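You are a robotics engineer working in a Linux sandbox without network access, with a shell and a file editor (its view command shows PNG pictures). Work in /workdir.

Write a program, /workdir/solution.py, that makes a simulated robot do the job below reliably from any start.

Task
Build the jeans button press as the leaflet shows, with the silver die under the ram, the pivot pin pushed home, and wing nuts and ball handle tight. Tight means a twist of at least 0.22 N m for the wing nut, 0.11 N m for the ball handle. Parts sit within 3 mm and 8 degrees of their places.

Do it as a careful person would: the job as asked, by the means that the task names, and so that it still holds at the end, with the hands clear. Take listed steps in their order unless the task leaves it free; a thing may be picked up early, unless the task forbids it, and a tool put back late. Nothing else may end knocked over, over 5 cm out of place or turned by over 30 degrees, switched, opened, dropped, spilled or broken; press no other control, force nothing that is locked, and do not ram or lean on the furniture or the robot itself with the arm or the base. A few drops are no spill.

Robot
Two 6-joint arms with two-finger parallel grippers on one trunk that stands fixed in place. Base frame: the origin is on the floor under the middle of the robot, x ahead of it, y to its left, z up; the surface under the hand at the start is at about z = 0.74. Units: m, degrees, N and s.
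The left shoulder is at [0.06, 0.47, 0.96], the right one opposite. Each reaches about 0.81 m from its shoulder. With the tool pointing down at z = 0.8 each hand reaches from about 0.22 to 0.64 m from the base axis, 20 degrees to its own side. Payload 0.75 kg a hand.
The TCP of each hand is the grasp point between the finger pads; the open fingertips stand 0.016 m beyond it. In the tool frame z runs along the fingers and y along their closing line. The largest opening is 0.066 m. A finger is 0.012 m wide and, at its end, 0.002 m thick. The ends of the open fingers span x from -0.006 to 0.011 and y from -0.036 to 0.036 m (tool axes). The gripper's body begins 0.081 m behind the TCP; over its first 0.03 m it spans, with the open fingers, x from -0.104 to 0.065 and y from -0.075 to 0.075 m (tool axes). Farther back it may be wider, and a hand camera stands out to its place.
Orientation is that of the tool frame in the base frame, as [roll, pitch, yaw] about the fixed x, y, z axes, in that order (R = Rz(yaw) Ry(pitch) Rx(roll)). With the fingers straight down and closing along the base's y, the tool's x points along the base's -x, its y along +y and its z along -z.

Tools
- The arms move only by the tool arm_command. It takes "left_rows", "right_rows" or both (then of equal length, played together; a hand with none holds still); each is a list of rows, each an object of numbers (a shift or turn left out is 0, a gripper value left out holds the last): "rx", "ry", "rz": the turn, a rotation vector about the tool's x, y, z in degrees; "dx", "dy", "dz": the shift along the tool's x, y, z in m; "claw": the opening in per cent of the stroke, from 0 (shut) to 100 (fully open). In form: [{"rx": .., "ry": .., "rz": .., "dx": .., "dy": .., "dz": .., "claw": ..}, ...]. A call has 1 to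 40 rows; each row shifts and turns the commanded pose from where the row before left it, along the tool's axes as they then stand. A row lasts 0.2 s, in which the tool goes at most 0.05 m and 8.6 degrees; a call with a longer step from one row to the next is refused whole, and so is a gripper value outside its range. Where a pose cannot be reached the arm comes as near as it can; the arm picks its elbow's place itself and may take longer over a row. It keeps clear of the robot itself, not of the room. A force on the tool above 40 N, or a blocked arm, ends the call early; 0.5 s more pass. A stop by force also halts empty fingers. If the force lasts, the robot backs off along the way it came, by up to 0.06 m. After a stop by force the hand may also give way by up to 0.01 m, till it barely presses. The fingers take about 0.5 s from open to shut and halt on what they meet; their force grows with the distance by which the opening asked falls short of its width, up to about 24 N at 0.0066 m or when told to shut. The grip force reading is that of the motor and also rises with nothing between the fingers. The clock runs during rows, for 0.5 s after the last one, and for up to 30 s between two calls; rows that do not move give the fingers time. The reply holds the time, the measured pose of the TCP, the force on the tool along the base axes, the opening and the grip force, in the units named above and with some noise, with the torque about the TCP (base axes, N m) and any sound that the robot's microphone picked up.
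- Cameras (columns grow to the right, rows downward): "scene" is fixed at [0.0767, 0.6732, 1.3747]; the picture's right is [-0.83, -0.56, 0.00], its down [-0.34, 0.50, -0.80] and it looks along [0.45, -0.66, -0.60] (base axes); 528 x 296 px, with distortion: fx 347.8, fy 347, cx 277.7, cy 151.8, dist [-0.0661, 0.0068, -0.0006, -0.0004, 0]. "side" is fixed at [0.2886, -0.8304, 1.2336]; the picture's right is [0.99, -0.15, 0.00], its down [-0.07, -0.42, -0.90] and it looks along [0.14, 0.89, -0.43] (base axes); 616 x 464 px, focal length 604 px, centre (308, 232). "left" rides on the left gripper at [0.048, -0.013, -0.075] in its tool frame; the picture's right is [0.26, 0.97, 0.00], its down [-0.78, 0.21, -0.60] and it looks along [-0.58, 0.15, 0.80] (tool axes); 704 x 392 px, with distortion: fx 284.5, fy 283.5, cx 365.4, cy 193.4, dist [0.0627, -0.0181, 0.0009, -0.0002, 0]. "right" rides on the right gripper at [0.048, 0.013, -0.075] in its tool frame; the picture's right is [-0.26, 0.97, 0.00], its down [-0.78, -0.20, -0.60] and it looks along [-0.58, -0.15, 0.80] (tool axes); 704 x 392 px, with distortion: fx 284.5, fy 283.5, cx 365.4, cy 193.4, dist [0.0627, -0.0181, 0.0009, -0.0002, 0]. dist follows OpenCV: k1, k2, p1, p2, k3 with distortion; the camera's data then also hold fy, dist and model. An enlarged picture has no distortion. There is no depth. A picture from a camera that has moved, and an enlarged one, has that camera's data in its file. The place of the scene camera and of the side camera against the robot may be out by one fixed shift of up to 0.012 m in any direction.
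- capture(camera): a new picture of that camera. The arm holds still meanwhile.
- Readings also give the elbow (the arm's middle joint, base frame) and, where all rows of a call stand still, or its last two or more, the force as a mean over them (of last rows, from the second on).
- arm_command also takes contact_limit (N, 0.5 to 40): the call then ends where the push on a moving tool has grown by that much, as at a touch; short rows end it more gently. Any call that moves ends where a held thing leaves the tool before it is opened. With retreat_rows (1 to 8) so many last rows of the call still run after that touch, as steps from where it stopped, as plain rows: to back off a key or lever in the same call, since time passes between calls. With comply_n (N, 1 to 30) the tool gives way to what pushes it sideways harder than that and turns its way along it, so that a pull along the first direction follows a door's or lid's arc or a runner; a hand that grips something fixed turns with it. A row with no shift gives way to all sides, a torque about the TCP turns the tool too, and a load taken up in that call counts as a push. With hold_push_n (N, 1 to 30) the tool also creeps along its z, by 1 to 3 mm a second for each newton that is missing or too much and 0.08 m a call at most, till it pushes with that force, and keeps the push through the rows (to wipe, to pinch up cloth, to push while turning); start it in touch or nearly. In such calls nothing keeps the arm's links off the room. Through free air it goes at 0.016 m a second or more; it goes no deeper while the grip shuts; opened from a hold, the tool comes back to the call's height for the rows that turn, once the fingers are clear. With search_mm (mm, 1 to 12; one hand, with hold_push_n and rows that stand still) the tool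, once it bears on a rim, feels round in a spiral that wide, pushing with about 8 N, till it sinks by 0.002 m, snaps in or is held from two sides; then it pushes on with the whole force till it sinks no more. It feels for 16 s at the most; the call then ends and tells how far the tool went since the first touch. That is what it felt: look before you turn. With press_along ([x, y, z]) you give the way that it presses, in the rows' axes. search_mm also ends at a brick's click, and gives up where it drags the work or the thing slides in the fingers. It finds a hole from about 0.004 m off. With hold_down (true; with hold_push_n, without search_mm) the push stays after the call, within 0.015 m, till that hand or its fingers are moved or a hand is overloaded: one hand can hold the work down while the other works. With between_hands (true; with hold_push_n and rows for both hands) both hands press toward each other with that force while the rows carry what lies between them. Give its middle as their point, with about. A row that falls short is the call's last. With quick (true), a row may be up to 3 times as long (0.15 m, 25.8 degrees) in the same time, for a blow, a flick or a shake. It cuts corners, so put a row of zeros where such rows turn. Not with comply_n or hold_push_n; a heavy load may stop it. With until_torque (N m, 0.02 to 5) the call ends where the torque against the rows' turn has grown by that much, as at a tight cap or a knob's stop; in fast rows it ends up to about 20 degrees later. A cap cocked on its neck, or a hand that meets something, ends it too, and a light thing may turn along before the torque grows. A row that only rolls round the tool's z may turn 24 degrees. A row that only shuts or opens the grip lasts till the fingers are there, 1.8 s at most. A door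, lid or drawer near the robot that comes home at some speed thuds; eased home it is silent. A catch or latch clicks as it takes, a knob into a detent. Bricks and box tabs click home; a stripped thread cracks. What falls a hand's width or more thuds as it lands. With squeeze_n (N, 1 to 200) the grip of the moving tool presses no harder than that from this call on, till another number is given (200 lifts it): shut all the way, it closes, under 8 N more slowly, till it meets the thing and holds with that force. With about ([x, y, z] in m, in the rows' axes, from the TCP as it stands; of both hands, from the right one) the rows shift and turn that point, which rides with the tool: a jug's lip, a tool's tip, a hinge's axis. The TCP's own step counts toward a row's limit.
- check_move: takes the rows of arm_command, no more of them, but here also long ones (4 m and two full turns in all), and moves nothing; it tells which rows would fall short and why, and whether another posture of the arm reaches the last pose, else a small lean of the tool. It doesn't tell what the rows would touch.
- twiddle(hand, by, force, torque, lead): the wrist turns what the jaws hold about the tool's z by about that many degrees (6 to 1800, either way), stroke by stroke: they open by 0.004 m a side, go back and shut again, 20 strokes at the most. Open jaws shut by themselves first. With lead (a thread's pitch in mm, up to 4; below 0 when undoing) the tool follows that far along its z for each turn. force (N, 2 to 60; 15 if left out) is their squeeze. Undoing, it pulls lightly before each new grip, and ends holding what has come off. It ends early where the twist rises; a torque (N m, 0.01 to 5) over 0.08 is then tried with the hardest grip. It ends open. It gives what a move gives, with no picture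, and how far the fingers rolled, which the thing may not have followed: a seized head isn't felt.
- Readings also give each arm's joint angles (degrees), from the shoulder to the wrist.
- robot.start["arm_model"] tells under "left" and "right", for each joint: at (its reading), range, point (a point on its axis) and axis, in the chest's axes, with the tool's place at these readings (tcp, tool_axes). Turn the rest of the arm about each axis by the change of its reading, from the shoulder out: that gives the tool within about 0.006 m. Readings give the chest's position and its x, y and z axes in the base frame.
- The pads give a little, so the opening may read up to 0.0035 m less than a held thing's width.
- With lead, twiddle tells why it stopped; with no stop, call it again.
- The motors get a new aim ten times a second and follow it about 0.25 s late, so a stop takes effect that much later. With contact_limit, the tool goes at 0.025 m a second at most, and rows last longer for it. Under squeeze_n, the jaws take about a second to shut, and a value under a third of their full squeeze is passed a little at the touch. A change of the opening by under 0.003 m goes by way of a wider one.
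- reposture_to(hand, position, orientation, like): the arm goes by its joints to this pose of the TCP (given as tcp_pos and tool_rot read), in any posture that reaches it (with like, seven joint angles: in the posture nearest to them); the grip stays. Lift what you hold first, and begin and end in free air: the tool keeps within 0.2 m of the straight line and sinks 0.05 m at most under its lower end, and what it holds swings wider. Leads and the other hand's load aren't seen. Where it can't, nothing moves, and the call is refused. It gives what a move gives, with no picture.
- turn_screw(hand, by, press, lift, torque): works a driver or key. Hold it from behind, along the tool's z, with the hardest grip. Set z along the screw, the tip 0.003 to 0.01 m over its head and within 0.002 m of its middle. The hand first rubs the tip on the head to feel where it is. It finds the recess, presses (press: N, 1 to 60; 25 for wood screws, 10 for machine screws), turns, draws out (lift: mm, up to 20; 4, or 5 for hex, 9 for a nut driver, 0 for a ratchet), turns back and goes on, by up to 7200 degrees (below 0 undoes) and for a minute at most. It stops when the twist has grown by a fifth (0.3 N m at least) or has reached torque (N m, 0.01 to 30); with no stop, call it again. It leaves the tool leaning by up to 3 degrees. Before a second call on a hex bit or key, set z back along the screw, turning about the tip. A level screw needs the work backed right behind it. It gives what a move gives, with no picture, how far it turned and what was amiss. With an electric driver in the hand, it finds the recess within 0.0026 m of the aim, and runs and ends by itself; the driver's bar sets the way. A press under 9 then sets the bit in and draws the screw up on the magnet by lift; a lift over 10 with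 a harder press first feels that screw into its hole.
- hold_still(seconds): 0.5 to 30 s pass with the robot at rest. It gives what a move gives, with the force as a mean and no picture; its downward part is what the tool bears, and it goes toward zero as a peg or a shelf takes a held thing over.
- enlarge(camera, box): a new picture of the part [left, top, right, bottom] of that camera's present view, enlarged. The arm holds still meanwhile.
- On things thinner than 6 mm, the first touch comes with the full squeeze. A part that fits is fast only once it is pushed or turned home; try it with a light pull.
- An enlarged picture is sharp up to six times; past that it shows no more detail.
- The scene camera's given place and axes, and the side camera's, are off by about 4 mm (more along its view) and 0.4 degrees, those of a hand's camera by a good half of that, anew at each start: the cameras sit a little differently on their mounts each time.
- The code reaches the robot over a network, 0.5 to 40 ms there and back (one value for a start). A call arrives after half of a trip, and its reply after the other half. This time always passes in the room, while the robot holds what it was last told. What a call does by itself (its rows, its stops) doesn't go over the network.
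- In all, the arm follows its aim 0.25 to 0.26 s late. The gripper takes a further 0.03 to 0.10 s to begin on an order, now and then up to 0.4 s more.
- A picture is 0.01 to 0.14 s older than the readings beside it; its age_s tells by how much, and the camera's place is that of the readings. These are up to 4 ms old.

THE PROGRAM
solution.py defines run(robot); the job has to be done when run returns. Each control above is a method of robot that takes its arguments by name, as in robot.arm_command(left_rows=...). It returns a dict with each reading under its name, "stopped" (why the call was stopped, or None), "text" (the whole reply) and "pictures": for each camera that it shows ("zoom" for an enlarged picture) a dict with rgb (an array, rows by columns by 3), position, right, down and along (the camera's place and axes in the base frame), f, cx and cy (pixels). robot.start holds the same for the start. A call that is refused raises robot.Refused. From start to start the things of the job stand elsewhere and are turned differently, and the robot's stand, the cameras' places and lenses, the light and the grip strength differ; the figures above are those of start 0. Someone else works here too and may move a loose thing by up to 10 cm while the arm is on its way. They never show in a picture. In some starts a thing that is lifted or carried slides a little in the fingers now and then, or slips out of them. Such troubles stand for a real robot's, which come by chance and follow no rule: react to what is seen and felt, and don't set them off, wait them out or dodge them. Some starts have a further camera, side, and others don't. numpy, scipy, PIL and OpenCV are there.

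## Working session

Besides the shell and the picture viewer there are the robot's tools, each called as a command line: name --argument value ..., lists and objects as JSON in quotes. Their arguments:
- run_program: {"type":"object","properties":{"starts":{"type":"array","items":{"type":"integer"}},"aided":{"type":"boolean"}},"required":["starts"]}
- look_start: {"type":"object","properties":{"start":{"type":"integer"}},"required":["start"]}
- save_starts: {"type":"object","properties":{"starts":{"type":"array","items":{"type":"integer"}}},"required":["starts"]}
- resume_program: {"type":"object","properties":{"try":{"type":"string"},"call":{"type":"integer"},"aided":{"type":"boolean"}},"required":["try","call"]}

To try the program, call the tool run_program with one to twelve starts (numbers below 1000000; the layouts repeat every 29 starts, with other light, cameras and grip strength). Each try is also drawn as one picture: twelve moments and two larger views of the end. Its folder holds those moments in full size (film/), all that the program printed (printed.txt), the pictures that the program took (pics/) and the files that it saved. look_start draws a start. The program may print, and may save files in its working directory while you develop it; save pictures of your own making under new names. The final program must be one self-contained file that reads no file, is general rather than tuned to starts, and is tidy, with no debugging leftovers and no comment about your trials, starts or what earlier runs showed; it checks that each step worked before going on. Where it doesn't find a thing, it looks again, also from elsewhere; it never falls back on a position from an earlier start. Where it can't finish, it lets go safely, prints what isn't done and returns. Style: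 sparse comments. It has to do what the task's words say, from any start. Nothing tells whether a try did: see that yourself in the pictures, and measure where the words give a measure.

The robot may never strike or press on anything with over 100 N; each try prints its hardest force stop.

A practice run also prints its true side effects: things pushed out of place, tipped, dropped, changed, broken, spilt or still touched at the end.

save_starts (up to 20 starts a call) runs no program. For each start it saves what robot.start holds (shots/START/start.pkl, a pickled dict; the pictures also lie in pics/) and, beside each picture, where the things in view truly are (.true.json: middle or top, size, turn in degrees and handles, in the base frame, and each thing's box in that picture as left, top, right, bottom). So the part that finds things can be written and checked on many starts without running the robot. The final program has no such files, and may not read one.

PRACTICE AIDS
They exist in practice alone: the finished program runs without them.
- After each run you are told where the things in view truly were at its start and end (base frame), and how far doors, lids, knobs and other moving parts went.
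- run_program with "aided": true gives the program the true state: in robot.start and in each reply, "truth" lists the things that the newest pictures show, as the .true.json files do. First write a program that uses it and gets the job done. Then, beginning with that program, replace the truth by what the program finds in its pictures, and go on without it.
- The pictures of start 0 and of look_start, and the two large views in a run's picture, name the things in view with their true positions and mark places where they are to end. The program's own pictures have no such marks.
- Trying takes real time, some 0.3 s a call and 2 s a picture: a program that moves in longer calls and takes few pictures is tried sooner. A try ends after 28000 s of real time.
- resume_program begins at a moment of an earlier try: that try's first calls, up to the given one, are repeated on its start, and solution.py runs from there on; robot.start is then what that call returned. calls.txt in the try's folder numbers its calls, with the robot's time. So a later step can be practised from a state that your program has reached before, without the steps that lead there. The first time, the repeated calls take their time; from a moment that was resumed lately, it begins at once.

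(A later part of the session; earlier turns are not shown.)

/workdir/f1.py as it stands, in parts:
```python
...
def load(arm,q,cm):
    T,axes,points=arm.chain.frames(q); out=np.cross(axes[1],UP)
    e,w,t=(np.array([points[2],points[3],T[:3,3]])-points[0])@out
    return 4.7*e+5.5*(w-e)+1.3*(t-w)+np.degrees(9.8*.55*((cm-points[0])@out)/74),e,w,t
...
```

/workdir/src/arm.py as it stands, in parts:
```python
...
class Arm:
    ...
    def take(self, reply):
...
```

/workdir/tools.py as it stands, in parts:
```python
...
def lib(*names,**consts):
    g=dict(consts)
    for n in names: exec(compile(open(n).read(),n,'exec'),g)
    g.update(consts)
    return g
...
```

```bash
cd /workdir && cat k3.py; cat > k6.py <<'E'
import sys,pickle,numpy as np
from tools import *
run,side,a,b=sys.argv[1],sys.argv[2],int(sys.argv[3]),int(sys.argv[4])
g=lib('src/kin.py','src/cam.py','src/shapes.py','src/fit.py','src/arm.py')
log=pickle.load(open(f'runs/{run}/log.pkl','rb'))
sg=1 if side=='left' else -1
np.set_printoptions(precision=2,suppress=True,linewidth=200,floatmode='fixed',sign=' ')
class A(g['Arm']):
    def __init__(s): s.side=side; s.sign=sg; s.chain=g['Chain']([.06,.47*sg,.96])
arm=A()
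st=log[0][3]
arm.chain=g['Chain'](np.round(np.add(st['arm_model'][side]['point'][1], st['chest position']), 3))
prev=None
for n,name,kw,r in log[1:]:
    if side+'_tcp_pos' not in r: continue
    arm.take(r); q=np.degrees(arm.q)
    if a<=n<=b:
        if name=='reposture_to' and kw['hand']==side:
            aim=np.delete(kw['like'],2)*[-sg,1,1,-sg,1,-sg]
            print(n,'lag',aim-q,'dq',q-prev,'F',r[side+'_force'],'t',r['clock'])
        else: print(n,name,'dq',q-prev,'F',r[side+'_force'],'t',r['clock'])
    prev=q
E
python k6.py 023_start0 right 58 154
```

```text
from tools import *
g=lib('src/kin.py','src/cam.py','src/shapes.py','src/fit.py','src/arm.py'); globals().update(g)
np.set_printoptions(precision=2,suppress=True,linewidth=200)
def replay(d,side):
    log,out=load_run(d)
    start=dict(log[0][3]); start['pictures']={k:rgb(dict(p,file=f'{d}/pics/000_{k}.png')) for k,p in start['pictures'].items()}
    a=Arm(Fake(start),side); aim=a.told; res=[]
    for n,name,kw,r in log[1:]:
        if name=='reposture_to' and kw['hand']==side: aim=pose(Rotation.from_euler('xyz',kw['orientation'],degrees=True).as_matrix(),kw['position'])
        for row in kw.get(side+'_rows',[]):
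            aim=aim@pose(rot(np.radians([row.get(k,0) for k in('rx','ry','rz')])),[row.get(k,0) for k in('dx','dy','dz')])
        if side+'_tcp_pos' in r:
            q0=a.q; a.take(r); qa=a.chain.solve(aim,a.q)[0]
            res.append((n,name,len(kw.get(side+'_rows',[])),a.q,a.q-q0,qa-a.q,r,a.told))
    return a,res
if __name__=='__main__':
    a,res=replay('runs/'+sys.argv[1],sys.argv[2])
    for n,name,k,q,dq,lag,r,T in res:
        if int(sys.argv[3])<=n<=int(sys.argv[4]) and k: print(n,k,'dq',np.degrees(dq),'lag',np.degrees(lag),'F',r[sys.argv[2]+'_force'],r[sys.argv[2]+'_tool_rot'])
61 lag [ 0.18 -1.39 -0.91 -0.43 -0.42  0.42] dq [ 0.00  1.19 -2.32  0.01  0.17 -0.04] F [-5.5, -6.8, -8.6] t 94.8
62 lag [ 0.07 -1.55 -0.14 -0.34 -0.49  0.31] dq [ 0.11  0.17  0.11 -0.10  0.08  0.05] F [1.5, 1.4, -5.0] t 95.5
63 lag [ 0.05 -1.34 -0.82 -0.25 -0.02  0.22] dq [ 0.02 -0.01  0.68 -0.09 -0.48  0.09] F [0.7, -0.6, -6.1] t 96.2
64 lag [ 0.04 -1.27 -0.86 -0.28  0.13  0.21] dq [ 0.01  0.01  0.04  0.03 -0.15  0.00] F [-2.0, -1.5, -6.1] t 96.9
65 lag [ 0.05 -1.27 -0.87 -0.52 -0.09  0.34] dq [-0.01  0.04  0.00  0.24  0.22 -0.13] F [-4.1, -4.7, -7.3] t 97.6
66 lag [ 0.04 -1.32 -0.84 -0.45 -0.06  0.41] dq [ 0.01  0.05 -0.02 -0.34 -0.03  0.34] F [0.9, 0.7, -4.7] t 98.4
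67 lag [ 0.04 -1.27 -0.86 -0.46 -0.05  0.40] dq [ 0.01  0.02  0.02  0.00 -0.00  0.01] F [0.5, -0.2, -5.4] t 99.1
68 lag [ 0.03 -1.25 -0.85 -0.43 -0.06  0.39] dq [ 0.01  0.02 -0.01 -0.03  0.01  0.01] F [2.1, 0.5, -5.3] t 99.8
69 lag [ 0.03 -1.21 -0.90 -0.43 -0.02  0.39] dq [-0.00 -0.01  0.05 -0.00 -0.05  0.00] F [1.7, 1.5, -4.6] t 100.5
70 lag [ 0.02 -1.21 -0.94 -0.41  0.05  0.33] dq [ 0.01  0.01  0.04 -0.01 -0.06  0.06] F [0.4, 1.8, -5.2] t 101.2
71 lag [ 0.03 -1.23 -0.91 -0.41  0.04  0.33] dq [-0.01  0.03 -0.03 -0.00  0.00 -0.00] F [0.3, 1.3, -5.7] t 101.9
72 lag [ 0.03 -1.19 -0.99 -0.41  0.08  0.37] dq [ 0.00 -0.01  0.08 -0.00 -0.04 -0.04] F [0.9, 1.3, -5.2] t 102.6
73 lag [ 0.05 -1.22 -0.99 -0.44  0.09  0.38] dq [-0.02  0.04  0.00  0.03 -0.01 -0.01] F [0.6, 0.1, -4.5] t 103.3
74 lag [ 0.04 -1.21 -1.10 -0.41  0.26  0.31] dq [ 0.01  0.00  0.10 -0.03 -0.17  0.07] F [1.4, 1.8, -5.3] t 104.0
75 lag [ 0.03 -1.23 -1.11 -0.41  0.28  0.30] dq [ 0.01  0.03  0.01  0.00 -0.02  0.01] F [1.3, 1.6, -4.3] t 104.7
76 lag [ 0.03 -1.22 -1.13 -0.44  0.27  0.35] dq [-0.01  0.01  0.02  0.03  0.01 -0.05] F [1.1, 1.3, -5.7] t 105.4
77 lag [ 0.03 -1.19 -1.19 -0.44  0.31  0.34] dq [ 0.01 -0.01  0.06 -0.00 -0.04  0.01] F [1.7, 0.8, -5.4] t 106.1
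78 lag [ 0.02 -1.19 -1.27 -0.45  0.35  0.33] dq [ 0.01  0.00  0.08  0.00 -0.04  0.01] F [0.9, 1.8, -4.9] t 106.8
79 lag [ 0.01 -1.21 -1.28 -0.42  0.33  0.32] dq [ 0.01  0.03  0.01 -0.02  0.01  0.01] F [1.0, 1.4, -5.2] t 107.5
80 lag [ 0.01 -1.23 -1.27 -0.42  0.32  0.32] dq [ 0.00  0.03 -0.02 -0.00  0.01  0.00] F [0.5, 1.1, -5.1] t 108.2
81 lag [ 0.03 -1.22 -1.28 -0.42  0.39  0.32] dq [-0.02  0.01  0.02 -0.01 -0.07 -0.01] F [0.1, 0.2, -5.6] t 109.0
82 lag [ 0.02 -1.21 -1.30 -0.42  0.39  0.32] dq [ 0.01  0.01  0.02  0.00 -0.00  0.01] F [-2.2, -2.1, -6.3] t 109.7
83 lag [ 0.02 -1.22 -1.28 -0.42  0.42  0.32] dq [-0.00  0.02 -0.02 -0.00 -0.02  0.00] F [-2.8, -2.0, -6.3] t 110.4
84 lag [ 0.00 -1.67 -0.54 -0.30 -0.55  0.21] dq [ 0.02  0.47 -0.74 -0.12  0.97  0.10] F [-4.8, -6.3, -8.4] t 111.1
85 lag [ 0.02 -1.73 -0.61 -0.35 -0.29  0.12] dq [-0.02  0.06  0.06  0.05 -0.45 -0.30] F [0.1, 1.1, -5.3] t 111.8
86 lag [ 0.02 -1.43 -0.79 -0.37 -0.01  0.15] dq [-0.00  0.02  0.18  0.02 -0.29 -0.03] F [1.7, 0.1, -5.5] t 112.5
87 lag [ 0.02 -1.63 -0.59 -0.25 -0.43  0.32] dq [-0.00  0.20 -0.20 -0.13  0.63  0.12] F [-6.1, -7.3, -8.4] t 113.2
88 lag [ 0.12 -1.71 -0.60 -0.20 -0.26  0.22] dq [ 0.07  0.08  0.01 -0.05 -0.34  0.15] F [1.7, 1.0, -5.9] t 113.9
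89 lag [ 0.07 -1.40 -0.81 -0.20  0.04  0.17] dq [ 0.05 -0.01  0.21  0.00 -0.30  0.04] F [2.0, 2.0, -5.1] t 114.6
90 lag [ 0.07 -1.44 -0.79 -0.44 -0.13  0.12] dq [-0.00  0.04 -0.02  0.23  0.31 -0.07] F [-5.3, -6.4, -7.9] t 115.3
91 lag [ 0.07 -1.45 -0.78 -0.54 -0.12  0.48] dq [-0.00  0.01 -0.01 -0.17 -0.01 -0.02] F [-2.6, -3.8, -6.5] t 116.1
92 lag [ 0.07 -1.47 -0.77 -0.59 -0.10  0.52] dq [ 0.01  0.01 -0.01  0.00 -0.01  0.00] F [-3.0, -4.5, -6.9] t 116.8
93 lag [ 0.06 -1.46 -0.76 -0.35 -0.27  0.13] dq [ 0.00 -0.00 -0.01 -0.28  0.17  0.38] F [-4.8, -5.6, -7.9] t 117.5
94 lag [ 0.21 -1.57 -1.08 -0.33 -0.32  0.11] dq [-0.02  0.11 -0.34 -0.03  0.05 -0.28] F [-5.2, -5.7, -7.5] t 118.2
95 lag [ 0.26 -1.59 -1.02 -0.33 -0.35 -0.03] dq [ 0.01  0.01 -0.06  0.00  0.04 -0.00] F [-4.9, -6.9, -8.9] t 118.9
96 lag [ 0.24 -1.59 -1.00 -0.32 -0.34 -0.09] dq [ 0.04  0.00 -0.02 -0.01 -0.01 -0.03] F [-5.6, -5.6, -7.7] t 119.6
97 lag [ 0.23 -1.61 -0.93 -0.31 -0.30 -0.18] dq [ 0.01  0.02 -0.07 -0.00 -0.04  0.00] F [-4.2, -4.3, -7.6] t 120.3
98 lag [ 0.07 -1.66 -0.59 -0.29 -0.45 -0.00] dq [ 0.16  0.25 -0.34 -0.03  0.15 -0.18] F [-6.1, -6.2, -8.1] t 121.0
99 lag [ 0.04 -1.48 -0.53 -0.19 -0.46 -0.03] dq [ 0.03  0.04 -0.05 -0.09  0.01  0.02] F [-0.9, -1.4, -5.9] t 121.7
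100 lag [ 0.04 -1.42 -0.46 -0.18 -0.33 -0.02] dq [-0.00  0.04 -0.07 -0.01 -0.13 -0.00] F [-0.7, -0.3, -5.0] t 122.4
101 lag [ 0.04 -1.32 -0.62 -0.18 -0.19  0.01] dq [-0.00 -0.03  0.16 -0.00 -0.13 -0.03] F [1.6, 1.7, -5.0] t 123.1
102 lag [ 0.04 -1.31 -0.69 -0.18 -0.15  0.00] dq [ 0.01  0.00  0.07  0.00 -0.05  0.01] F [0.8, 1.2, -6.2] t 123.8
103 lag [ 0.02 -1.35 -0.69 -0.18 -0.11 -0.01] dq [ 0.02  0.06  0.00  0.01 -0.03  0.01] F [2.5, 1.9, -4.6] t 124.5
104 lag [ 0.02 -1.35 -0.71 -0.31 -0.08 -0.00] dq [ 0.00  0.03  0.02  0.12 -0.04 -0.01] F [-3.1, -2.4, -7.0] t 125.2
105 lag [ 0.03 -1.35 -0.66 -0.35 -0.13  0.01] dq [-0.01  0.04 -0.06  0.05  0.05 -0.02] F [-3.8, -3.7, -6.9] t 126.0
106 arm_command dq [-0.00 -0.12 -2.95  0.14  2.24 -0.71] F [-2.5, -1.3, -9.4] t 127.1
110 lag [-0.18 -3.39 -0.62 -0.32 -0.37  0.37] dq [-0.34 -0.02 -0.30  0.02  1.07  0.00] F [-2.4, -2.9, -8.4] t 128.1
111 lag [-0.18 -3.35 -0.70 -0.02 -0.50 -0.10] dq [-0.01 -0.04 -0.41  0.12  0.13 -0.07] F [-2.9, -2.2, -8.5] t 128.8
112 lag [-0.13 -1.44 -0.69 -0.27 -0.28  0.04] dq [-0.04 -0.01 -0.01  0.25 -0.22 -0.15] F [-0.9, 0.0, -6.2] t 129.5
113 lag [-0.12 -1.41 -0.64 -0.29 -0.24  0.05] dq [-0.01  0.05 -0.05  0.03 -0.04 -0.01] F [1.5, 0.7, -4.7] t 130.2
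114 lag [-0.12 -1.37 -0.65 -0.26 -0.25  0.04] dq [ 0.00  0.02  0.01 -0.03  0.01  0.01] F [1.1, 1.1, -5.0] t 130.9
115 lag [-0.14 -1.33 -0.72 -0.27 -0.21  0.03] dq [ 0.01  0.00  0.07  0.01 -0.04  0.01] F [0.3, -0.3, -4.8] t 131.6
116 lag [-0.12 -1.34 -0.71 -0.29 -0.16  0.04] dq [-0.02  0.03 -0.01  0.03 -0.05 -0.01] F [0.5, 0.8, -5.4] t 132.3
117 lag [-0.13 -1.30 -0.79 -0.27 -0.09  0.03] dq [ 0.01 -0.01  0.08 -0.03 -0.07  0.01] F [0.6, -0.1, -5.1] t 133.0
118 lag [-0.11 -1.33 -0.77 -0.26 -0.05  0.03] dq [-0.02  0.04 -0.02 -0.00 -0.04 -0.01] F [0.1, 1.2, -5.3] t 133.7
119 lag [-0.10 -1.34 -0.78 -0.29  0.05  0.04] dq [-0.01  0.03  0.02  0.03 -0.10 -0.00] F [0.6, 1.6, -4.5] t 134.4
120 lag [ 0.09 -1.36 -0.79 -0.22  0.28  0.01] dq [ 0.13  0.02  0.01 -0.07  0.08  0.03] F [-0.7, -0.4, -5.8] t 135.2
121 lag [ 0.02 -1.35 -0.78 -0.19  0.25  0.02] dq [ 0.07  0.03 -0.01 -0.02  0.03 -0.01] F [0.2, -2.0, -6.2] t 135.9
122 lag [ 0.03 -1.30 -0.85 -0.19  0.27  0.02] dq [-0.01 -0.02  0.07 -0.00 -0.03  0.00] F [-2.7, -3.0, -7.1] t 136.6
123 lag [ 0.03 -1.33 -0.81 -0.19  0.25  0.02] dq [-0.00  0.04 -0.04  0.00  0.03 -0.00] F [-1.9, -3.0, -7.2] t 137.3
124 lag [ 0.04 -1.30 -0.86 -0.23  0.27  0.02] dq [-0.00 -0.01  0.05  0.03 -0.02  0.00] F [-1.5, -1.2, -6.3] t 138.0
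125 lag [ 0.02 -1.33 -0.85 -0.19  0.27  0.01] dq [ 0.02  0.03 -0.01 -0.04  0.00  0.02] F [-1.0, -0.9, -5.8] t 138.7
126 lag [ 0.02 -1.31 -0.87 -0.19  0.26  0.00] dq [ 0.00  0.00  0.03  0.00  0.01  0.00] F [0.0, 0.5, -6.5] t 139.4
127 lag [ 0.02 -1.34 -0.86 -0.19  0.25  0.00] dq [ 0.00  0.04 -0.01 -0.00  0.01  0.00] F [-0.1, -0.2, -5.5] t 140.1
128 lag [-0.00 -1.29 -0.89 -0.19  0.22 -0.01] dq [ 0.02 -0.02  0.03  0.01  0.03  0.01] F [1.1, 0.8, -6.2] t 140.8
129 lag [ 0.02 -1.31 -0.94 -0.40  0.21  0.01] dq [-0.02  0.02  0.05  0.20  0.02 -0.02] F [-2.7, -2.2, -6.7] t 141.5
130 lag [ 0.01 -1.34 -0.88 -0.40 -0.02  0.06] dq [ 0.00  0.04 -0.06  0.01  0.23 -0.04] F [-3.9, -3.8, -7.5] t 142.2
131 lag [ 0.01 -1.31 -0.88 -0.40 -0.02  0.06] dq [ 0.00  0.00  0.00  0.00  0.00  0.00] F [-4.0, -4.0, -8.2] t 142.9
132 lag [-0.00 -1.32 -0.86 -0.38 -0.03  0.05] dq [ 0.01  0.02 -0.02 -0.03  0.01  0.01] F [-3.4, -4.3, -6.7] t 143.7
133 lag [ 0.00 -1.32 -0.86 -0.38 -0.02  0.05] dq [-0.01  0.01 -0.01 -0.00 -0.01 -0.00] F [-1.4, -1.8, -6.8] t 144.3
134 lag [ 0.00 -1.32 -0.84 -0.37 -0.03  0.05] dq [ 0.00  0.02 -0.02 -0.00  0.01  0.00] F [-1.8, -2.6, -6.5] t 145.1
135 lag [ 0.00 -1.32 -0.84 -0.37 -0.02  0.05] dq [-0.00  0.02  0.01  0.00 -0.01  0.00] F [-2.0, -2.8, -7.3] t 145.8
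136 lag [-0.01 -1.31 -0.87 -0.38 -0.03  0.04] dq [ 0.01  0.00  0.03  0.00  0.01  0.01] F [-2.8, -1.9, -5.9] t 146.5
137 lag [-0.01 -1.33 -0.82 -0.38 -0.06  0.04] dq [-0.00  0.03 -0.04  0.00  0.03 -0.00] F [-2.4, -2.4, -6.4] t 147.2
138 lag [-0.01 -1.32 -0.83 -0.38 -0.06  0.04] dq [-0.00  0.02  0.01  0.00 -0.01  0.00] F [0.1, 0.7, -5.1] t 147.9
139 lag [-0.00 -1.30 -0.87 -0.38 -0.05  0.04] dq [-0.01 -0.00  0.04  0.00 -0.01  0.00] F [0.7, 0.3, -5.1] t 148.6
140 lag [ 0.00 -1.32 -0.87 -0.38 -0.07  0.04] dq [-0.01  0.02 -0.01 -0.00  0.02 -0.00] F [0.3, 0.6, -6.2] t 149.3
141 lag [ 0.01 -1.32 -0.87 -0.38 -0.05  0.03] dq [-0.00  0.02  0.01  0.00 -0.01  0.00] F [-0.9, -0.6, -4.9] t 150.0
142 lag [-0.01 -1.32 -0.89 -0.39 -0.05  0.02] dq [ 0.02  0.02  0.02  0.01 -0.00  0.01] F [0.4, 0.2, -6.6] t 150.7
143 lag [ 0.01 -1.32 -0.89 -0.43 -0.05  0.25] dq [-0.03  0.00 -0.00 -0.28 -0.00  0.21] F [-0.4, -1.7, -6.3] t 151.4
144 lag [ 0.00 -1.33 -0.89 -0.40 -0.06  0.24] dq [ 0.01  0.02 -0.00 -0.03  0.01  0.01] F [-1.2, -0.5, -6.8] t 152.1
145 lag [ 0.01 -1.32 -0.90 -0.40 -0.06  0.24] dq [-0.01  0.01  0.02  0.00 -0.00 -0.00] F [-0.8, -1.1, -5.5] t 152.8
146 lag [ 0.00 -1.27 -0.96 -0.40 -0.03  0.23] dq [ 0.01 -0.03  0.06 -0.00 -0.03  0.01] F [-1.0, -1.1, -5.8] t 153.6
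147 lag [-0.00 -1.29 -0.97 -0.39 -0.02  0.18] dq [ 0.00  0.02  0.01 -0.01 -0.01  0.06] F [-0.9, -1.3, -7.4] t 154.3
148 lag [-0.01 -1.30 -0.96 -0.39 -0.04  0.17] dq [ 0.01  0.01 -0.01  0.00  0.02  0.00] F [-1.7, -0.4, -6.2] t 155.0
149 lag [ 0.00 -1.31 -0.95 -0.42 -0.05  0.18] dq [-0.01  0.02 -0.00  0.03  0.00 -0.01] F [-0.7, -0.9, -6.9] t 155.7
150 lag [-0.02 -1.31 -0.99 -0.40 -0.01  0.16] dq [ 0.02  0.01  0.03 -0.02 -0.03  0.02] F [-0.4, -0.5, -6.0] t 156.4
151 lag [-0.02 -1.32 -0.99 -0.40 -0.00  0.16] dq [-0.00  0.02  0.01  0.00 -0.01  0.00] F [-1.2, -1.7, -5.5] t 157.1
152 lag [-0.02 -1.32 -1.00 -0.40  0.01  0.16] dq [-0.00  0.02  0.01  0.00 -0.01  0.00] F [1.2, 1.3, -5.0] t 157.8
153 lag [-0.03 -1.34 -1.01 -0.40  0.03  0.15] dq [ 0.01  0.04  0.01  0.00 -0.02  0.01] F [0.5, 2.3, -4.9] t 158.5
154 lag [-0.03 -1.33 -1.03 -0.41  0.03  0.14] dq [ 0.01  0.02  0.02  0.00 -0.00  0.01] F [0.9, 1.1, -4.9] t 159.2
```

```bash
cd /workdir && cut -c1-420 runs/023_start7/notes.txt | head -90
```

```text
[24] left 12 (0.7816493536550305, 0, 0) [-0.   0.  -0.  -0.1  0.1  0.6] [-1.3  1.1 -0.1 -0.8  0.4 -0.6]
[44] right 12 (0.7200861978918162, 0, 0) [ 0.2 -0.1  0.  -0.8  0.3 -1.2] [ 1.3 -0.1  1.1 -0.8  1.1  0.7]
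[44] missing []
[44] checkpoint survey
[44] ===== frame
[44] plan frame right ((22, 0, 134), (0, 1, 0)) 40 -1 3.17 True
[44] go right 1 [ 52.2  16.2 102.7 -44.8  62.7 104.8]
[47]   fit frame [0.7 0.2 0.4] [ 0.1 -0.1 -0.6] 0.708 111
[48]    reach [ 0.9 -0.9  1. ]
[49]    reach [-1.  -0.7 -0.3]
[50]    reach [ 0.1 -0.4 -0.5]
[52]   width 26.8 of 26 off [-0.9 -0.9  0.6]
[54]   gauge frame [ 0.5 -0.1 -0.6] [-0.2  0.2  0.5] 0.658 3
[54] go right 50 [ 45.7  43.6  54.5  33.5  55.4 -55.3]
[57]   gauge frame [-0.3 -0.  -0. ] [ 0.   0.1 -0.2] 0.664 3
[58]   aim [-0.8  2.6  0.2] [0.  0.  0.1] 0.958 131
[58]   aim base [ 0.  0. -0.] [ 0. -0.  0.] 0.959 131
[89]   probe 10.1/18.1T 3.0/19.0T 1.8/20.7 1.3/20.5 1.5/19.4 1.0/17.5 0.8/15.6 0.9/15.6 1.6/15.6 1.6/15.3 1.8/13.8T 0.6/7.5T 0.3/7.4T 1.3/6.4T 0.6/3.3T 0.2/5.4T 0.8/7.5T 0.9/7.4T 1.1/7.3T 1.6/7.1T 2.3/6.9T 0.5/1.9T 0.4/1.7 0.3/1.6 0.5/1.7 0.6/1.6W 0.9/1.8W 1.8/0.3W 1.7/0.3W 1.3/0.5W 1.2/0.5W 1.8/0.4 met [0.4 0.8 0. ] turn [ 0.6 -1.5  0.2]
[91]   gauge frame [ 0.2  0.  -0. ] [ 0.2 -0.7  0. ] 0.653 3
[92]   aim [-0.4 -0.2 -0. ] [-0.  0. -0.] 0.96 129
[92]   aim base [-0. -0. -0.] [-0.  0. -0.] 0.951 130
[126]   probe 0.6/13.5T 0.4/17.6T 1.0/16.3T 0.7/17.5T 1.6/20.1T 0.4/24.5T 0.5/23.8T 0.1/22.1T 0.4/22.2T 0.7/23.1T 0.7/24.3T 0.9/24.7T 0.8/24.9 1.2/23.6 1.1/21.0T 1.3/20.9T 1.3/18.3 1.3/13.3 1.6/11.8 1.9/10.7 1.6/8.7 1.6/5.8 1.3/4.5 1.1/4.5 1.1/4.2 1.5/3.5 1.6/3.2 1.8/-1.0 1.5/-1.0 1.4/-1.4 1.3/-1.6 1.3/-1.9 1.1/-2.3 1.1/-2.5 1.1/-2.8 met [ 0.4 -1.6 -0. ] turn [ 1.7 -2.5 -0.1]
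[133]   press 0.5/16.2 0.3/13.8 0.9/8.4 0.7/6.3 1.5/5.2 2.0/5.1 2.0/5.2 2.1/5.1 turn [ 1.2 -1.7 -2.8]
[134]   let go [-0.5  0.2 -0.2]
[136]   fit frame [ 0.9 -0.8  0.3] [ 0.4 -0.   0.8] 0.774 100
[136]    TRUE frame [-0.8 -1.1 85. ] yaw 0 tilt 0 | base [430.  80. 765.] -89
[136] checkpoint 0
[136] ===== washer
[136] plan washer left ((0, 0, 1), (0, 1, 0)) 30 1 2.89 True
[136] go right 1 [-16.  -32.7 121.9   0.8  90.6   2.6]
[137] go left 3 [-55.9  41.8  82.6   2.1  85.3   2.8]
[140]   fit washer [0.2 0.  0.5] [0.1 0.  0.4] 0.874 259
[141]    reach [-0.7  0.   1.9]
[142]    reach [ 0.3  0.7 -0.4]
[143]    reach [ 0.2  0.2 -0.5]
[145]   width 16.6 of 18 off [0.4 0.1 0.8]
[147]   gauge washer [ 0.5 -0.2 -0.2] [-0.1  0.2 -0.1] 0.894 3
[147] go left 3 [-27.6  31.3 101.2 -42.5  40.7 -87. ]
[149]   gauge washer [ 0.  -0.  -0.1] [-0.1  0.1 -0. ] 0.957 3
[151]   aim [ 1.3 -2.   0.5] [-0.2 -0.6  0.6] 0.825 414
[151]   aim base [ 0.1 -0.1 -0.1] [0.1 0.1 0. ] 0.959 438
[162]   probe 4.3/7.7T 0.3/8.6 0.7/7.1 1.8/6.2T 0.4/4.1 0.3/3.2 0.2/2.7 0.4/1.4 0.3/-1.0 0.9/-1.8 1.2/-2.7 met [-0.3 -0.1 -0. ] turn [-0.1 -0.6 -0.5]
[163]   press 0.6/1.9 0.3/0.3 turn [-0.5 -0.2  0. ]
[164]   let go [-0.1  0.2 -1. ]
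[166]   fit washer [-0.3  0.4  0.7] [-0.1  0.1  0. ] 0.975 193
[166]    TRUE washer [-85.8   0.4  11. ] yaw 149 tilt 0 | base [430.  80. 765.] -89
[166]    TRUE washer [ -52.8 -170.2  -11. ] yaw -1 tilt 0 | base [430.  80. 765.] -89
[166] checkpoint 1
[166] ===== washer
[166] plan washer left ((0, 0, 1), (0, 1, 0)) 30 1 2.85 True
[166] go left 1 [-40.2  23.8 118.1 -46.6  42.4 -64.3]
[169]   fit washer [ 0.1 -0.1  0.6] [-0.1  0.1  0.4] 0.911 259
[170]    reach [0.5 0.6 0.8]
[171]    reach [-0.1 -0.6  0.1]
[172]    reach [-0.2  0.1 -0.1]
[174]   width 16.6 of 18 off [ 0.6 -0.9  0.1]
[176]   gauge washer [ 0.3 -0.2 -0.3] [-0.  0. -0.] 0.94 3
[176] go left 4 [-60.5  52.5  59.6  32.2  56.4 102.8]
[179]   gauge washer [-0.1 -0.  -0.1] [-0.  -0.1 -0. ] 0.948 3
[181]   aim [-2.5 -0.1 -1.7] [-0.2  0.  -0.5] 0.658 335
[181]   aim base [ 0.6 -0.4 -0.4] [-0.  -0.1  0.5] 0.578 286
[204]   probe 2.6/9.0T 1.7/8.7T 1.5/6.9T 0.5/5.4 0.1/4.7 0.2/4.5 0.5/4.3 0.5/4.0 0.5/3.7 0.4/3.4 0.3/3.3 0.3/3.0 0.2/2.7 0.1/2.5 0.1/2.2 0.4/2.0 0.5/1.9W 2.4/1.4W 1.2/-0.3W 1.0/-0.9W 2.2/-2.0W 1.4/-2.3W 1.3/-2.5 met [ 0.  -0.2  0. ] turn [-0.6  0.5  1. ]
[206]   press 1.2/2.1 1.2/0.9 1.5/0.2 turn [0.1 0.6 0.5]
[207]   let go [-0.1 -0.1  0.1]
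[209]   fit washer [ 1.3 -0.2  1.8] [-0.2 -0.6  0. ] 0.91 247
[209]    TRUE washer [-85.8   0.4  11. ] yaw 149 tilt 0 | base [430.  80. 765.] -89
[209]    TRUE washer [85.2 -1.6 11. ] yaw 119 tilt 0 | base [430.  80. 765.] -89
[209] checkpoint 2
[209] cpu 15.3 clock 249
```

```bash
cd /workdir && cut -c1-380 runs/023_start2/notes.txt | sed -n 1,200p | grep -v "reach\|fit \|gauge" | head -90; cat exp/e18.py; grep -n "" runs/023_start2/calls.txt | tail -3;  tail -3 runs/023_start7/calls.txt
```

```text
[24] left 12 (0.7817717441547903, 0, 0) [-1.4  0.7 -1.5  3.7 -1.3 -0.7] [-0.5 -1.2  1.1 -2.2  8.3 -3.3]
[44] right 12 (0.6863250305215078, -1, 0) [-0.6 -0.3 -0.   1.8  1.9 -0.4] [ 1.6 -1.4 -1.  14.   9.4 -0.5]
[44] missing []
[44] checkpoint survey
[44] ===== frame
[44] plan frame right ((22, 0, 134), (0, 1, 0)) 40 1 3.01 True
[44] go right 1 [ 35.4  18.  101.  -48.   41.7 -99.3]
[54]   width 26.7 of 26 off [0.3 0.2 0.1]
[56] go right 70 [ 39.2  43.4  55.9  34.1  57.1 116.2]
[61]   aim [0.7 0.8 1.7] [ 0.1  0.1 -0.1] 0.948 246
[61]   aim base [ 0. -0.  0.] [-0.  0.  0.] 0.947 246
[85]   probe 4.7/16.2T 3.3/18.4T 3.9/21.7T 1.2/19.8 0.6/17.2 0.7/16.7 0.9/14.7 0.9/14.6 1.1/14.2 1.3/12.4 0.9/7.7 2.3/8.0T 1.1/7.0T 1.2/4.5T 1.6/5.2T 1.8/3.1T 0.9/0.6 1.3/-0.3 1.1/-0.7 1.0/-1.1 1.2/-1.5 1.1/-1.5 1.3/-1.7 1.2/-1.7W 0.3/-5.2 met [-1.1 -0.6  0. ] turn [ 1.1 -1.2 -0.1]
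[93]   press 0.9/13.8 0.3/10.6 0.7/5.6 1.0/3.6 1.1/2.8 1.2/2.2 1.2/2.0 1.2/1.9 1.3/1.9 turn [ 0.9 -1.  -1. ]
[94]   let go [-0.7  1.1  0.7]
[96]    TRUE frame [-1.  0. 85.] yaw 1 tilt 0 | base [479.  30. 765.] -90
[96] checkpoint 0
[96] ===== silver die
[96] plan silver die left ((0, 0, 19.5), (0, 1, 0)) 50 1 0.959 True
[96] go right 1 [-19.1 -34.8 123.2  -1.8  90.1  -2.1]
[97] go left 1 [ -4.9  49.6  77.5 -55.5  75.3 -55. ]
[106]   width 20.4 of 22 off [-0.2  0.9  0.1]
[108] go left 4 [-54.8  45.5  81.7  63.8  45.5  76.6]
[113]   aim [ 0.7 -1.5 -1.3] [-0.2 -0.3  0.1] 0.741 291
[113]   aim frame [ 0.1 -0.2 -0.3] [-0.1  0.   0. ] 0.745 312
[122]   probe 4.4/6.9T 1.8/6.0T 1.3/4.9T 0.2/4.1 0.3/2.6 0.1/1.7 0.6/-0.7 0.4/-2.1 0.1/-2.9 met [-0.5 -0.3 -0. ] turn [-0.6  0.6  0.9]
[127]   press 0.8/6.5 0.5/3.4 0.9/1.5 0.8/-0.4 0.3/-0.8 0.3/-1.1 turn [-0.1  0.8  0.9]
[128]   let go [-0.7  0.4 -2.3]
[130]    TRUE silver die [-31.  -1.  13.] yaw 0 tilt 0 | base [479.  30. 765.] -90
[130] checkpoint 5
[130] ===== brass die
[130] plan brass die left ((0, 0, 19.5), (0, 1, 0)) 20 1 0.378 True
[130] go left 1 [-34.2  27.1 104.   -0.6  70.9   7.6]
[140]   width 16.5 of 18 off [-0.8 -0.2  0.1]
[142] go left 2 [-49.6  41.1  78.6  16.8  51.  117.9]
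[146]   aim [-0.1  0.5 -0.3] [ 0.2  0.2 -0.1] 0.804 457
[146]   aim base [-0.   0.  -0.1] [-0.   0.   0.2] 0.977 277
[163]   probe 3.5/10.3T 2.2/10.3T 0.9/10.3 0.4/7.8 1.0/5.3T 0.8/3.6T 1.5/3.9T 1.2/3.7T 1.5/2.9T 2.1/3.3T 1.0/3.2T 1.0/2.8T 0.7/2.8T 0.5/2.6 1.2/-0.4 0.6/-1.6 0.9/-3.7 met [-0.2 -1.1 -0. ] turn [-0.4  0.2  0.9]
[169]   press 0.9/5.7 0.2/4.1 0.4/2.0 0.3/-0.0 0.2/-0.9 0.1/-0.9 0.2/-1.0 turn [0.2 0.3 0.1]
[170]   let go [-1.  -0.1 -3.5]
[172]    TRUE brass die [-50. -48.   3.] yaw 255 tilt 0 | base [479.  30. 765.] -90
[172] checkpoint 6
[172] ===== black die
[172] plan black die right ((0, 0, 19.5), (0, 1, 0)) 30 1 0.663 True
[172] go left 1 [ 14.2 -33.7 122.8  -3.7  93.   -3.6]
[173] go right 1 [56.4 45.7 73.7 33.1 54.4 89.6]
[183]   width 16.7 of 18 off [-0.5 -0.6  0.2]
[185] go right 2 [  59.6   48.9   67.9  -31.2   42.9 -118. ]
[190]   aim [0.6 0.1 0.4] [-0.2  0.1 -0.2] 0.681 611
[190]   aim base [-0.  -0.1  0. ] [ 0.1  0.  -0. ] 0.866 381
[204]   probe 5.1/7.1T 0.8/6.0T 0.9/5.8T 1.0/4.7T 1.3/4.2T 0.6/5.0 0.7/1.2 1.1/0.4 0.9/-0.7 1.1/-1.2 1.3/-1.4 1.3/-1.8 1.5/-2.1W 0.9/-4.1 met [ 0.6  0.2 -0. ] turn [ 1.  -0.2  0.3]
[208]   press 0.7/5.3 0.6/3.1 0.6/1.6 0.6/-0.4 0.6/-1.1 turn [ 0.5 -0.2  0.9]
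[209]   let go [ 0.2  1.3 -0. ]
[211]    TRUE black die [  9. -48.   3.] yaw 149 tilt 0 | base [479.  30. 765.] -90
[211] checkpoint 7
[211] ===== spring
[211] plan spring left ((0, 0, 17), (0, 1, 0)) 30 1 0.388 True
[211] go right 2 [-19.1 -34.8 123.2  -1.8  90.1  -2.1]
[213] go left 1 [-35.5  39.3  85.8  21.6  32.  135.8]
[224]   width 18.2 of 18.4 off [0.5 0.2 0.1]
[226] go left 3 [-44.4  32.2  74.9   7.7  46.4 158.4]
[230]   aim [-1.1  0.5 -0.2] [0.4 0.2 0.1] 0.801 302
[230]   aim frame [-0.  -0.2 -0.1] [-0.  0.  0.] 0.729 330
[249]   probe 1.2/7.6T 0.9/7.7 0.8/7.4 0.9/6.3T 0.5/6.3 1.7/6.7T 0.6/4.0T 0.8/3.6T 0.5/4.0 0.7/1.4 0.8/1.0 1.0/1.0 1.1/-0.1 1.2/-0.3 1.3/-0.8 1.2/-1.0 1.6/-1.2 1.6/-1.4W 0.3/-4.2 met [ 0.6 -1.  -0. ] turn [-1.3 -0.8  0.1]
[254]   press 1.4/1.8 0.4/1.2 0.5/1.0 0.5/0.5 0.5/0.3 0.5/0.3 turn [-0.9 -0.6 -0.3]
[255]   let go [-0.6  0.9 -5.2]
[257]    TRUE spring [-30.   0. 123.] yaw 1 tilt 0 | base [479.  30. 765.] -90
[257] checkpoint 8
[257] ===== ram
[257] plan ram right ((0, 0, 80), (0, 1, 0)) 60 1 2.36 True
[257] go left 1 [ 14.2 -33.7 122.8  -3.7  93.   -3.6]
[258] go right 1 [18.4 48.5 75.5 71.8 55.1 67.6]
[266]   width 20.4 of 22 off [ 0.5  0.1 -0. ]
[268] go right 4 [  62.9   41.3   59.   -59.9   45.8 -104. ]
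[273]   aim [ 0.3 -0.5  0.5] [-0.4 -0.  -0.4] 0.838 232
[273]   aim frame [ 0.  0. -0.] [-0.  -0.   0.1] 0.882 233
[291]   probe 2.3/8.4T 0.9/6.9 0.9/7.1T 0.7/6.7 0.8/6.5 1.1/4.9T 0.8/5.0T 1.1/3.2T 0.4/2.7 0.5/3.0 0.6/3.0 0.9/3.0T 1.1/0.5 1.4/-0.0 1.5/0.2 1.5/-0.2 1.2/-0.5W 2.6/-2.9 met [-1.4  0.4  0. ] turn [-0.5 -0.9  0.4]
[315]   press 1.6/71.1 2.3/67.9 2.2/65.9 1.1/61.2 0.1/57.0 0.4/52.8 1.5/50.6 0.6/48.0 0.7/44.3 0.5/38.5 0.6/35.8 0.2/31.5 0.4/28.1 0.6/24.9 0.4/20.3 0.3/18.1 0.1/16.0 0.6/12.9 0.7/8.3 0.5/6.3 0.5/3.5 0.5/2.5 0.3/2.5 0.3/2.5 1.7/2.7 turn [ 0.1 -1.9  3.2]
[316]   let go [ 0.2 -0.  -0.4]
[318]    TRUE ram [-31.  -1. 105.] yaw 58 tilt 0 | base [479.  30. 765.] -90
[318] checkpoint 9
[318] ===== lever
[318] plan lever left ((10, 0, 12), (0, 1, 0)) -30 -1 0.9 True
[318] go right 2 [-19.1 -34.8 123.2  -1.8  90.1  -2.1]
[320] go left 1 [ -42.6   36.4   92.7  -41.5   37.3 -105.2]
[328]   width 11.6 of 11.6 off [ 0.3 -0.6  0.1]
[330] go left 3 [ -33.1   39.    53.3  -29.4   73.3 -119.5]
[333]   aim [-0.9 -0.6  0.3] [ 0.1 -0.1  0.3] 0.803 116
[333]   aim frame [-0.  -0.1 -0. ] [-0.   0.1 -0.1] 0.756 137
[359]   probe 0.8/9.9 0.7/9.8 0.8/9.7 0.7/9.6 0.8/9.5 0.8/9.3 0.8/9.3 0.8/9.1 0.8/9.1 0.9/8.7 0.9/8.5 0.9/8.1 0.9/8.1 0.9/7.9 0.7/8.0 0.7/8.0 0.8/7.9 1.4/7.6T 0.2/2.7 0.8/1.9T 0.8/-1.4 0.8/-1.5 1.0/-1.5 1.0/-1.8W 2.4/-3.3 met [ 0.7 -0.5  0. ] turn [-0.6 -1.  -0. ]
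[368]   press 2.5/18.5 3.3/12.9 2.0/11.1 1.2/7.7 1.4/6.0 1.3/2.3 0.7/0.1 0.6/-0.4 0.6/-0.4 0.6/-0.3 turn [ 0.2 -1.4  1.8]


def main(robot):
    now = robot.start
    b = restore(robot, '/workdir/runs/021_start0/state_1.pkl'); sc = b.scene
    for a in b.arms: a.take(now)
    seat = b.seats[2]; part = sc.parts[2]
    put = b.fetch(part, seat); arm = put.hold.arm; way = seat.way
    b.gauge(arm); b.aim(arm, seat.target, apply(seat.P, seat.lead) - way * seat.depth)
    for off in [(0, 0), (0, 0), (.7, 0), (-.7, 0), (0, .7), (0, -.7), (1, 1), (-1, -1), (-1, 1), (1, -1), (0, 0), (0, 0)]:
        P = matched(seat.P, arm.tool @ arm.held[1]); off = np.r_[off, 0] / 1000
        inside, met = b.probe(arm, seat, shifted(P, off - way * seat.depth))
        v = arm.zoom([apply(P, (0, 0, seat.depth))], 0.012)
        stash(kind='base', T0=sc.base.T, T=sc.base.T, views=[(v.T, v.n)], W=v.tool @ arm.held[1])
        note('OFF', (off + met) * 1e3, inside, 'now', ((arm.tool @ arm.held[1])[:3, 3] - apply(P, (0, 0, seat.depth))) * 1e3)
        b.hover(arm, shifted(P, -way * (seat.depth + 0.004)) @ inv(arm.held[1]), way)
        b.gauge(arm)
369:369 462.3 s arm_command
370:370 464.0 s arm_command
371:371 464.0 s enlarge
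207 247.3 s arm_command
208 249.0 s arm_command
209 249.1 s enlarge
```

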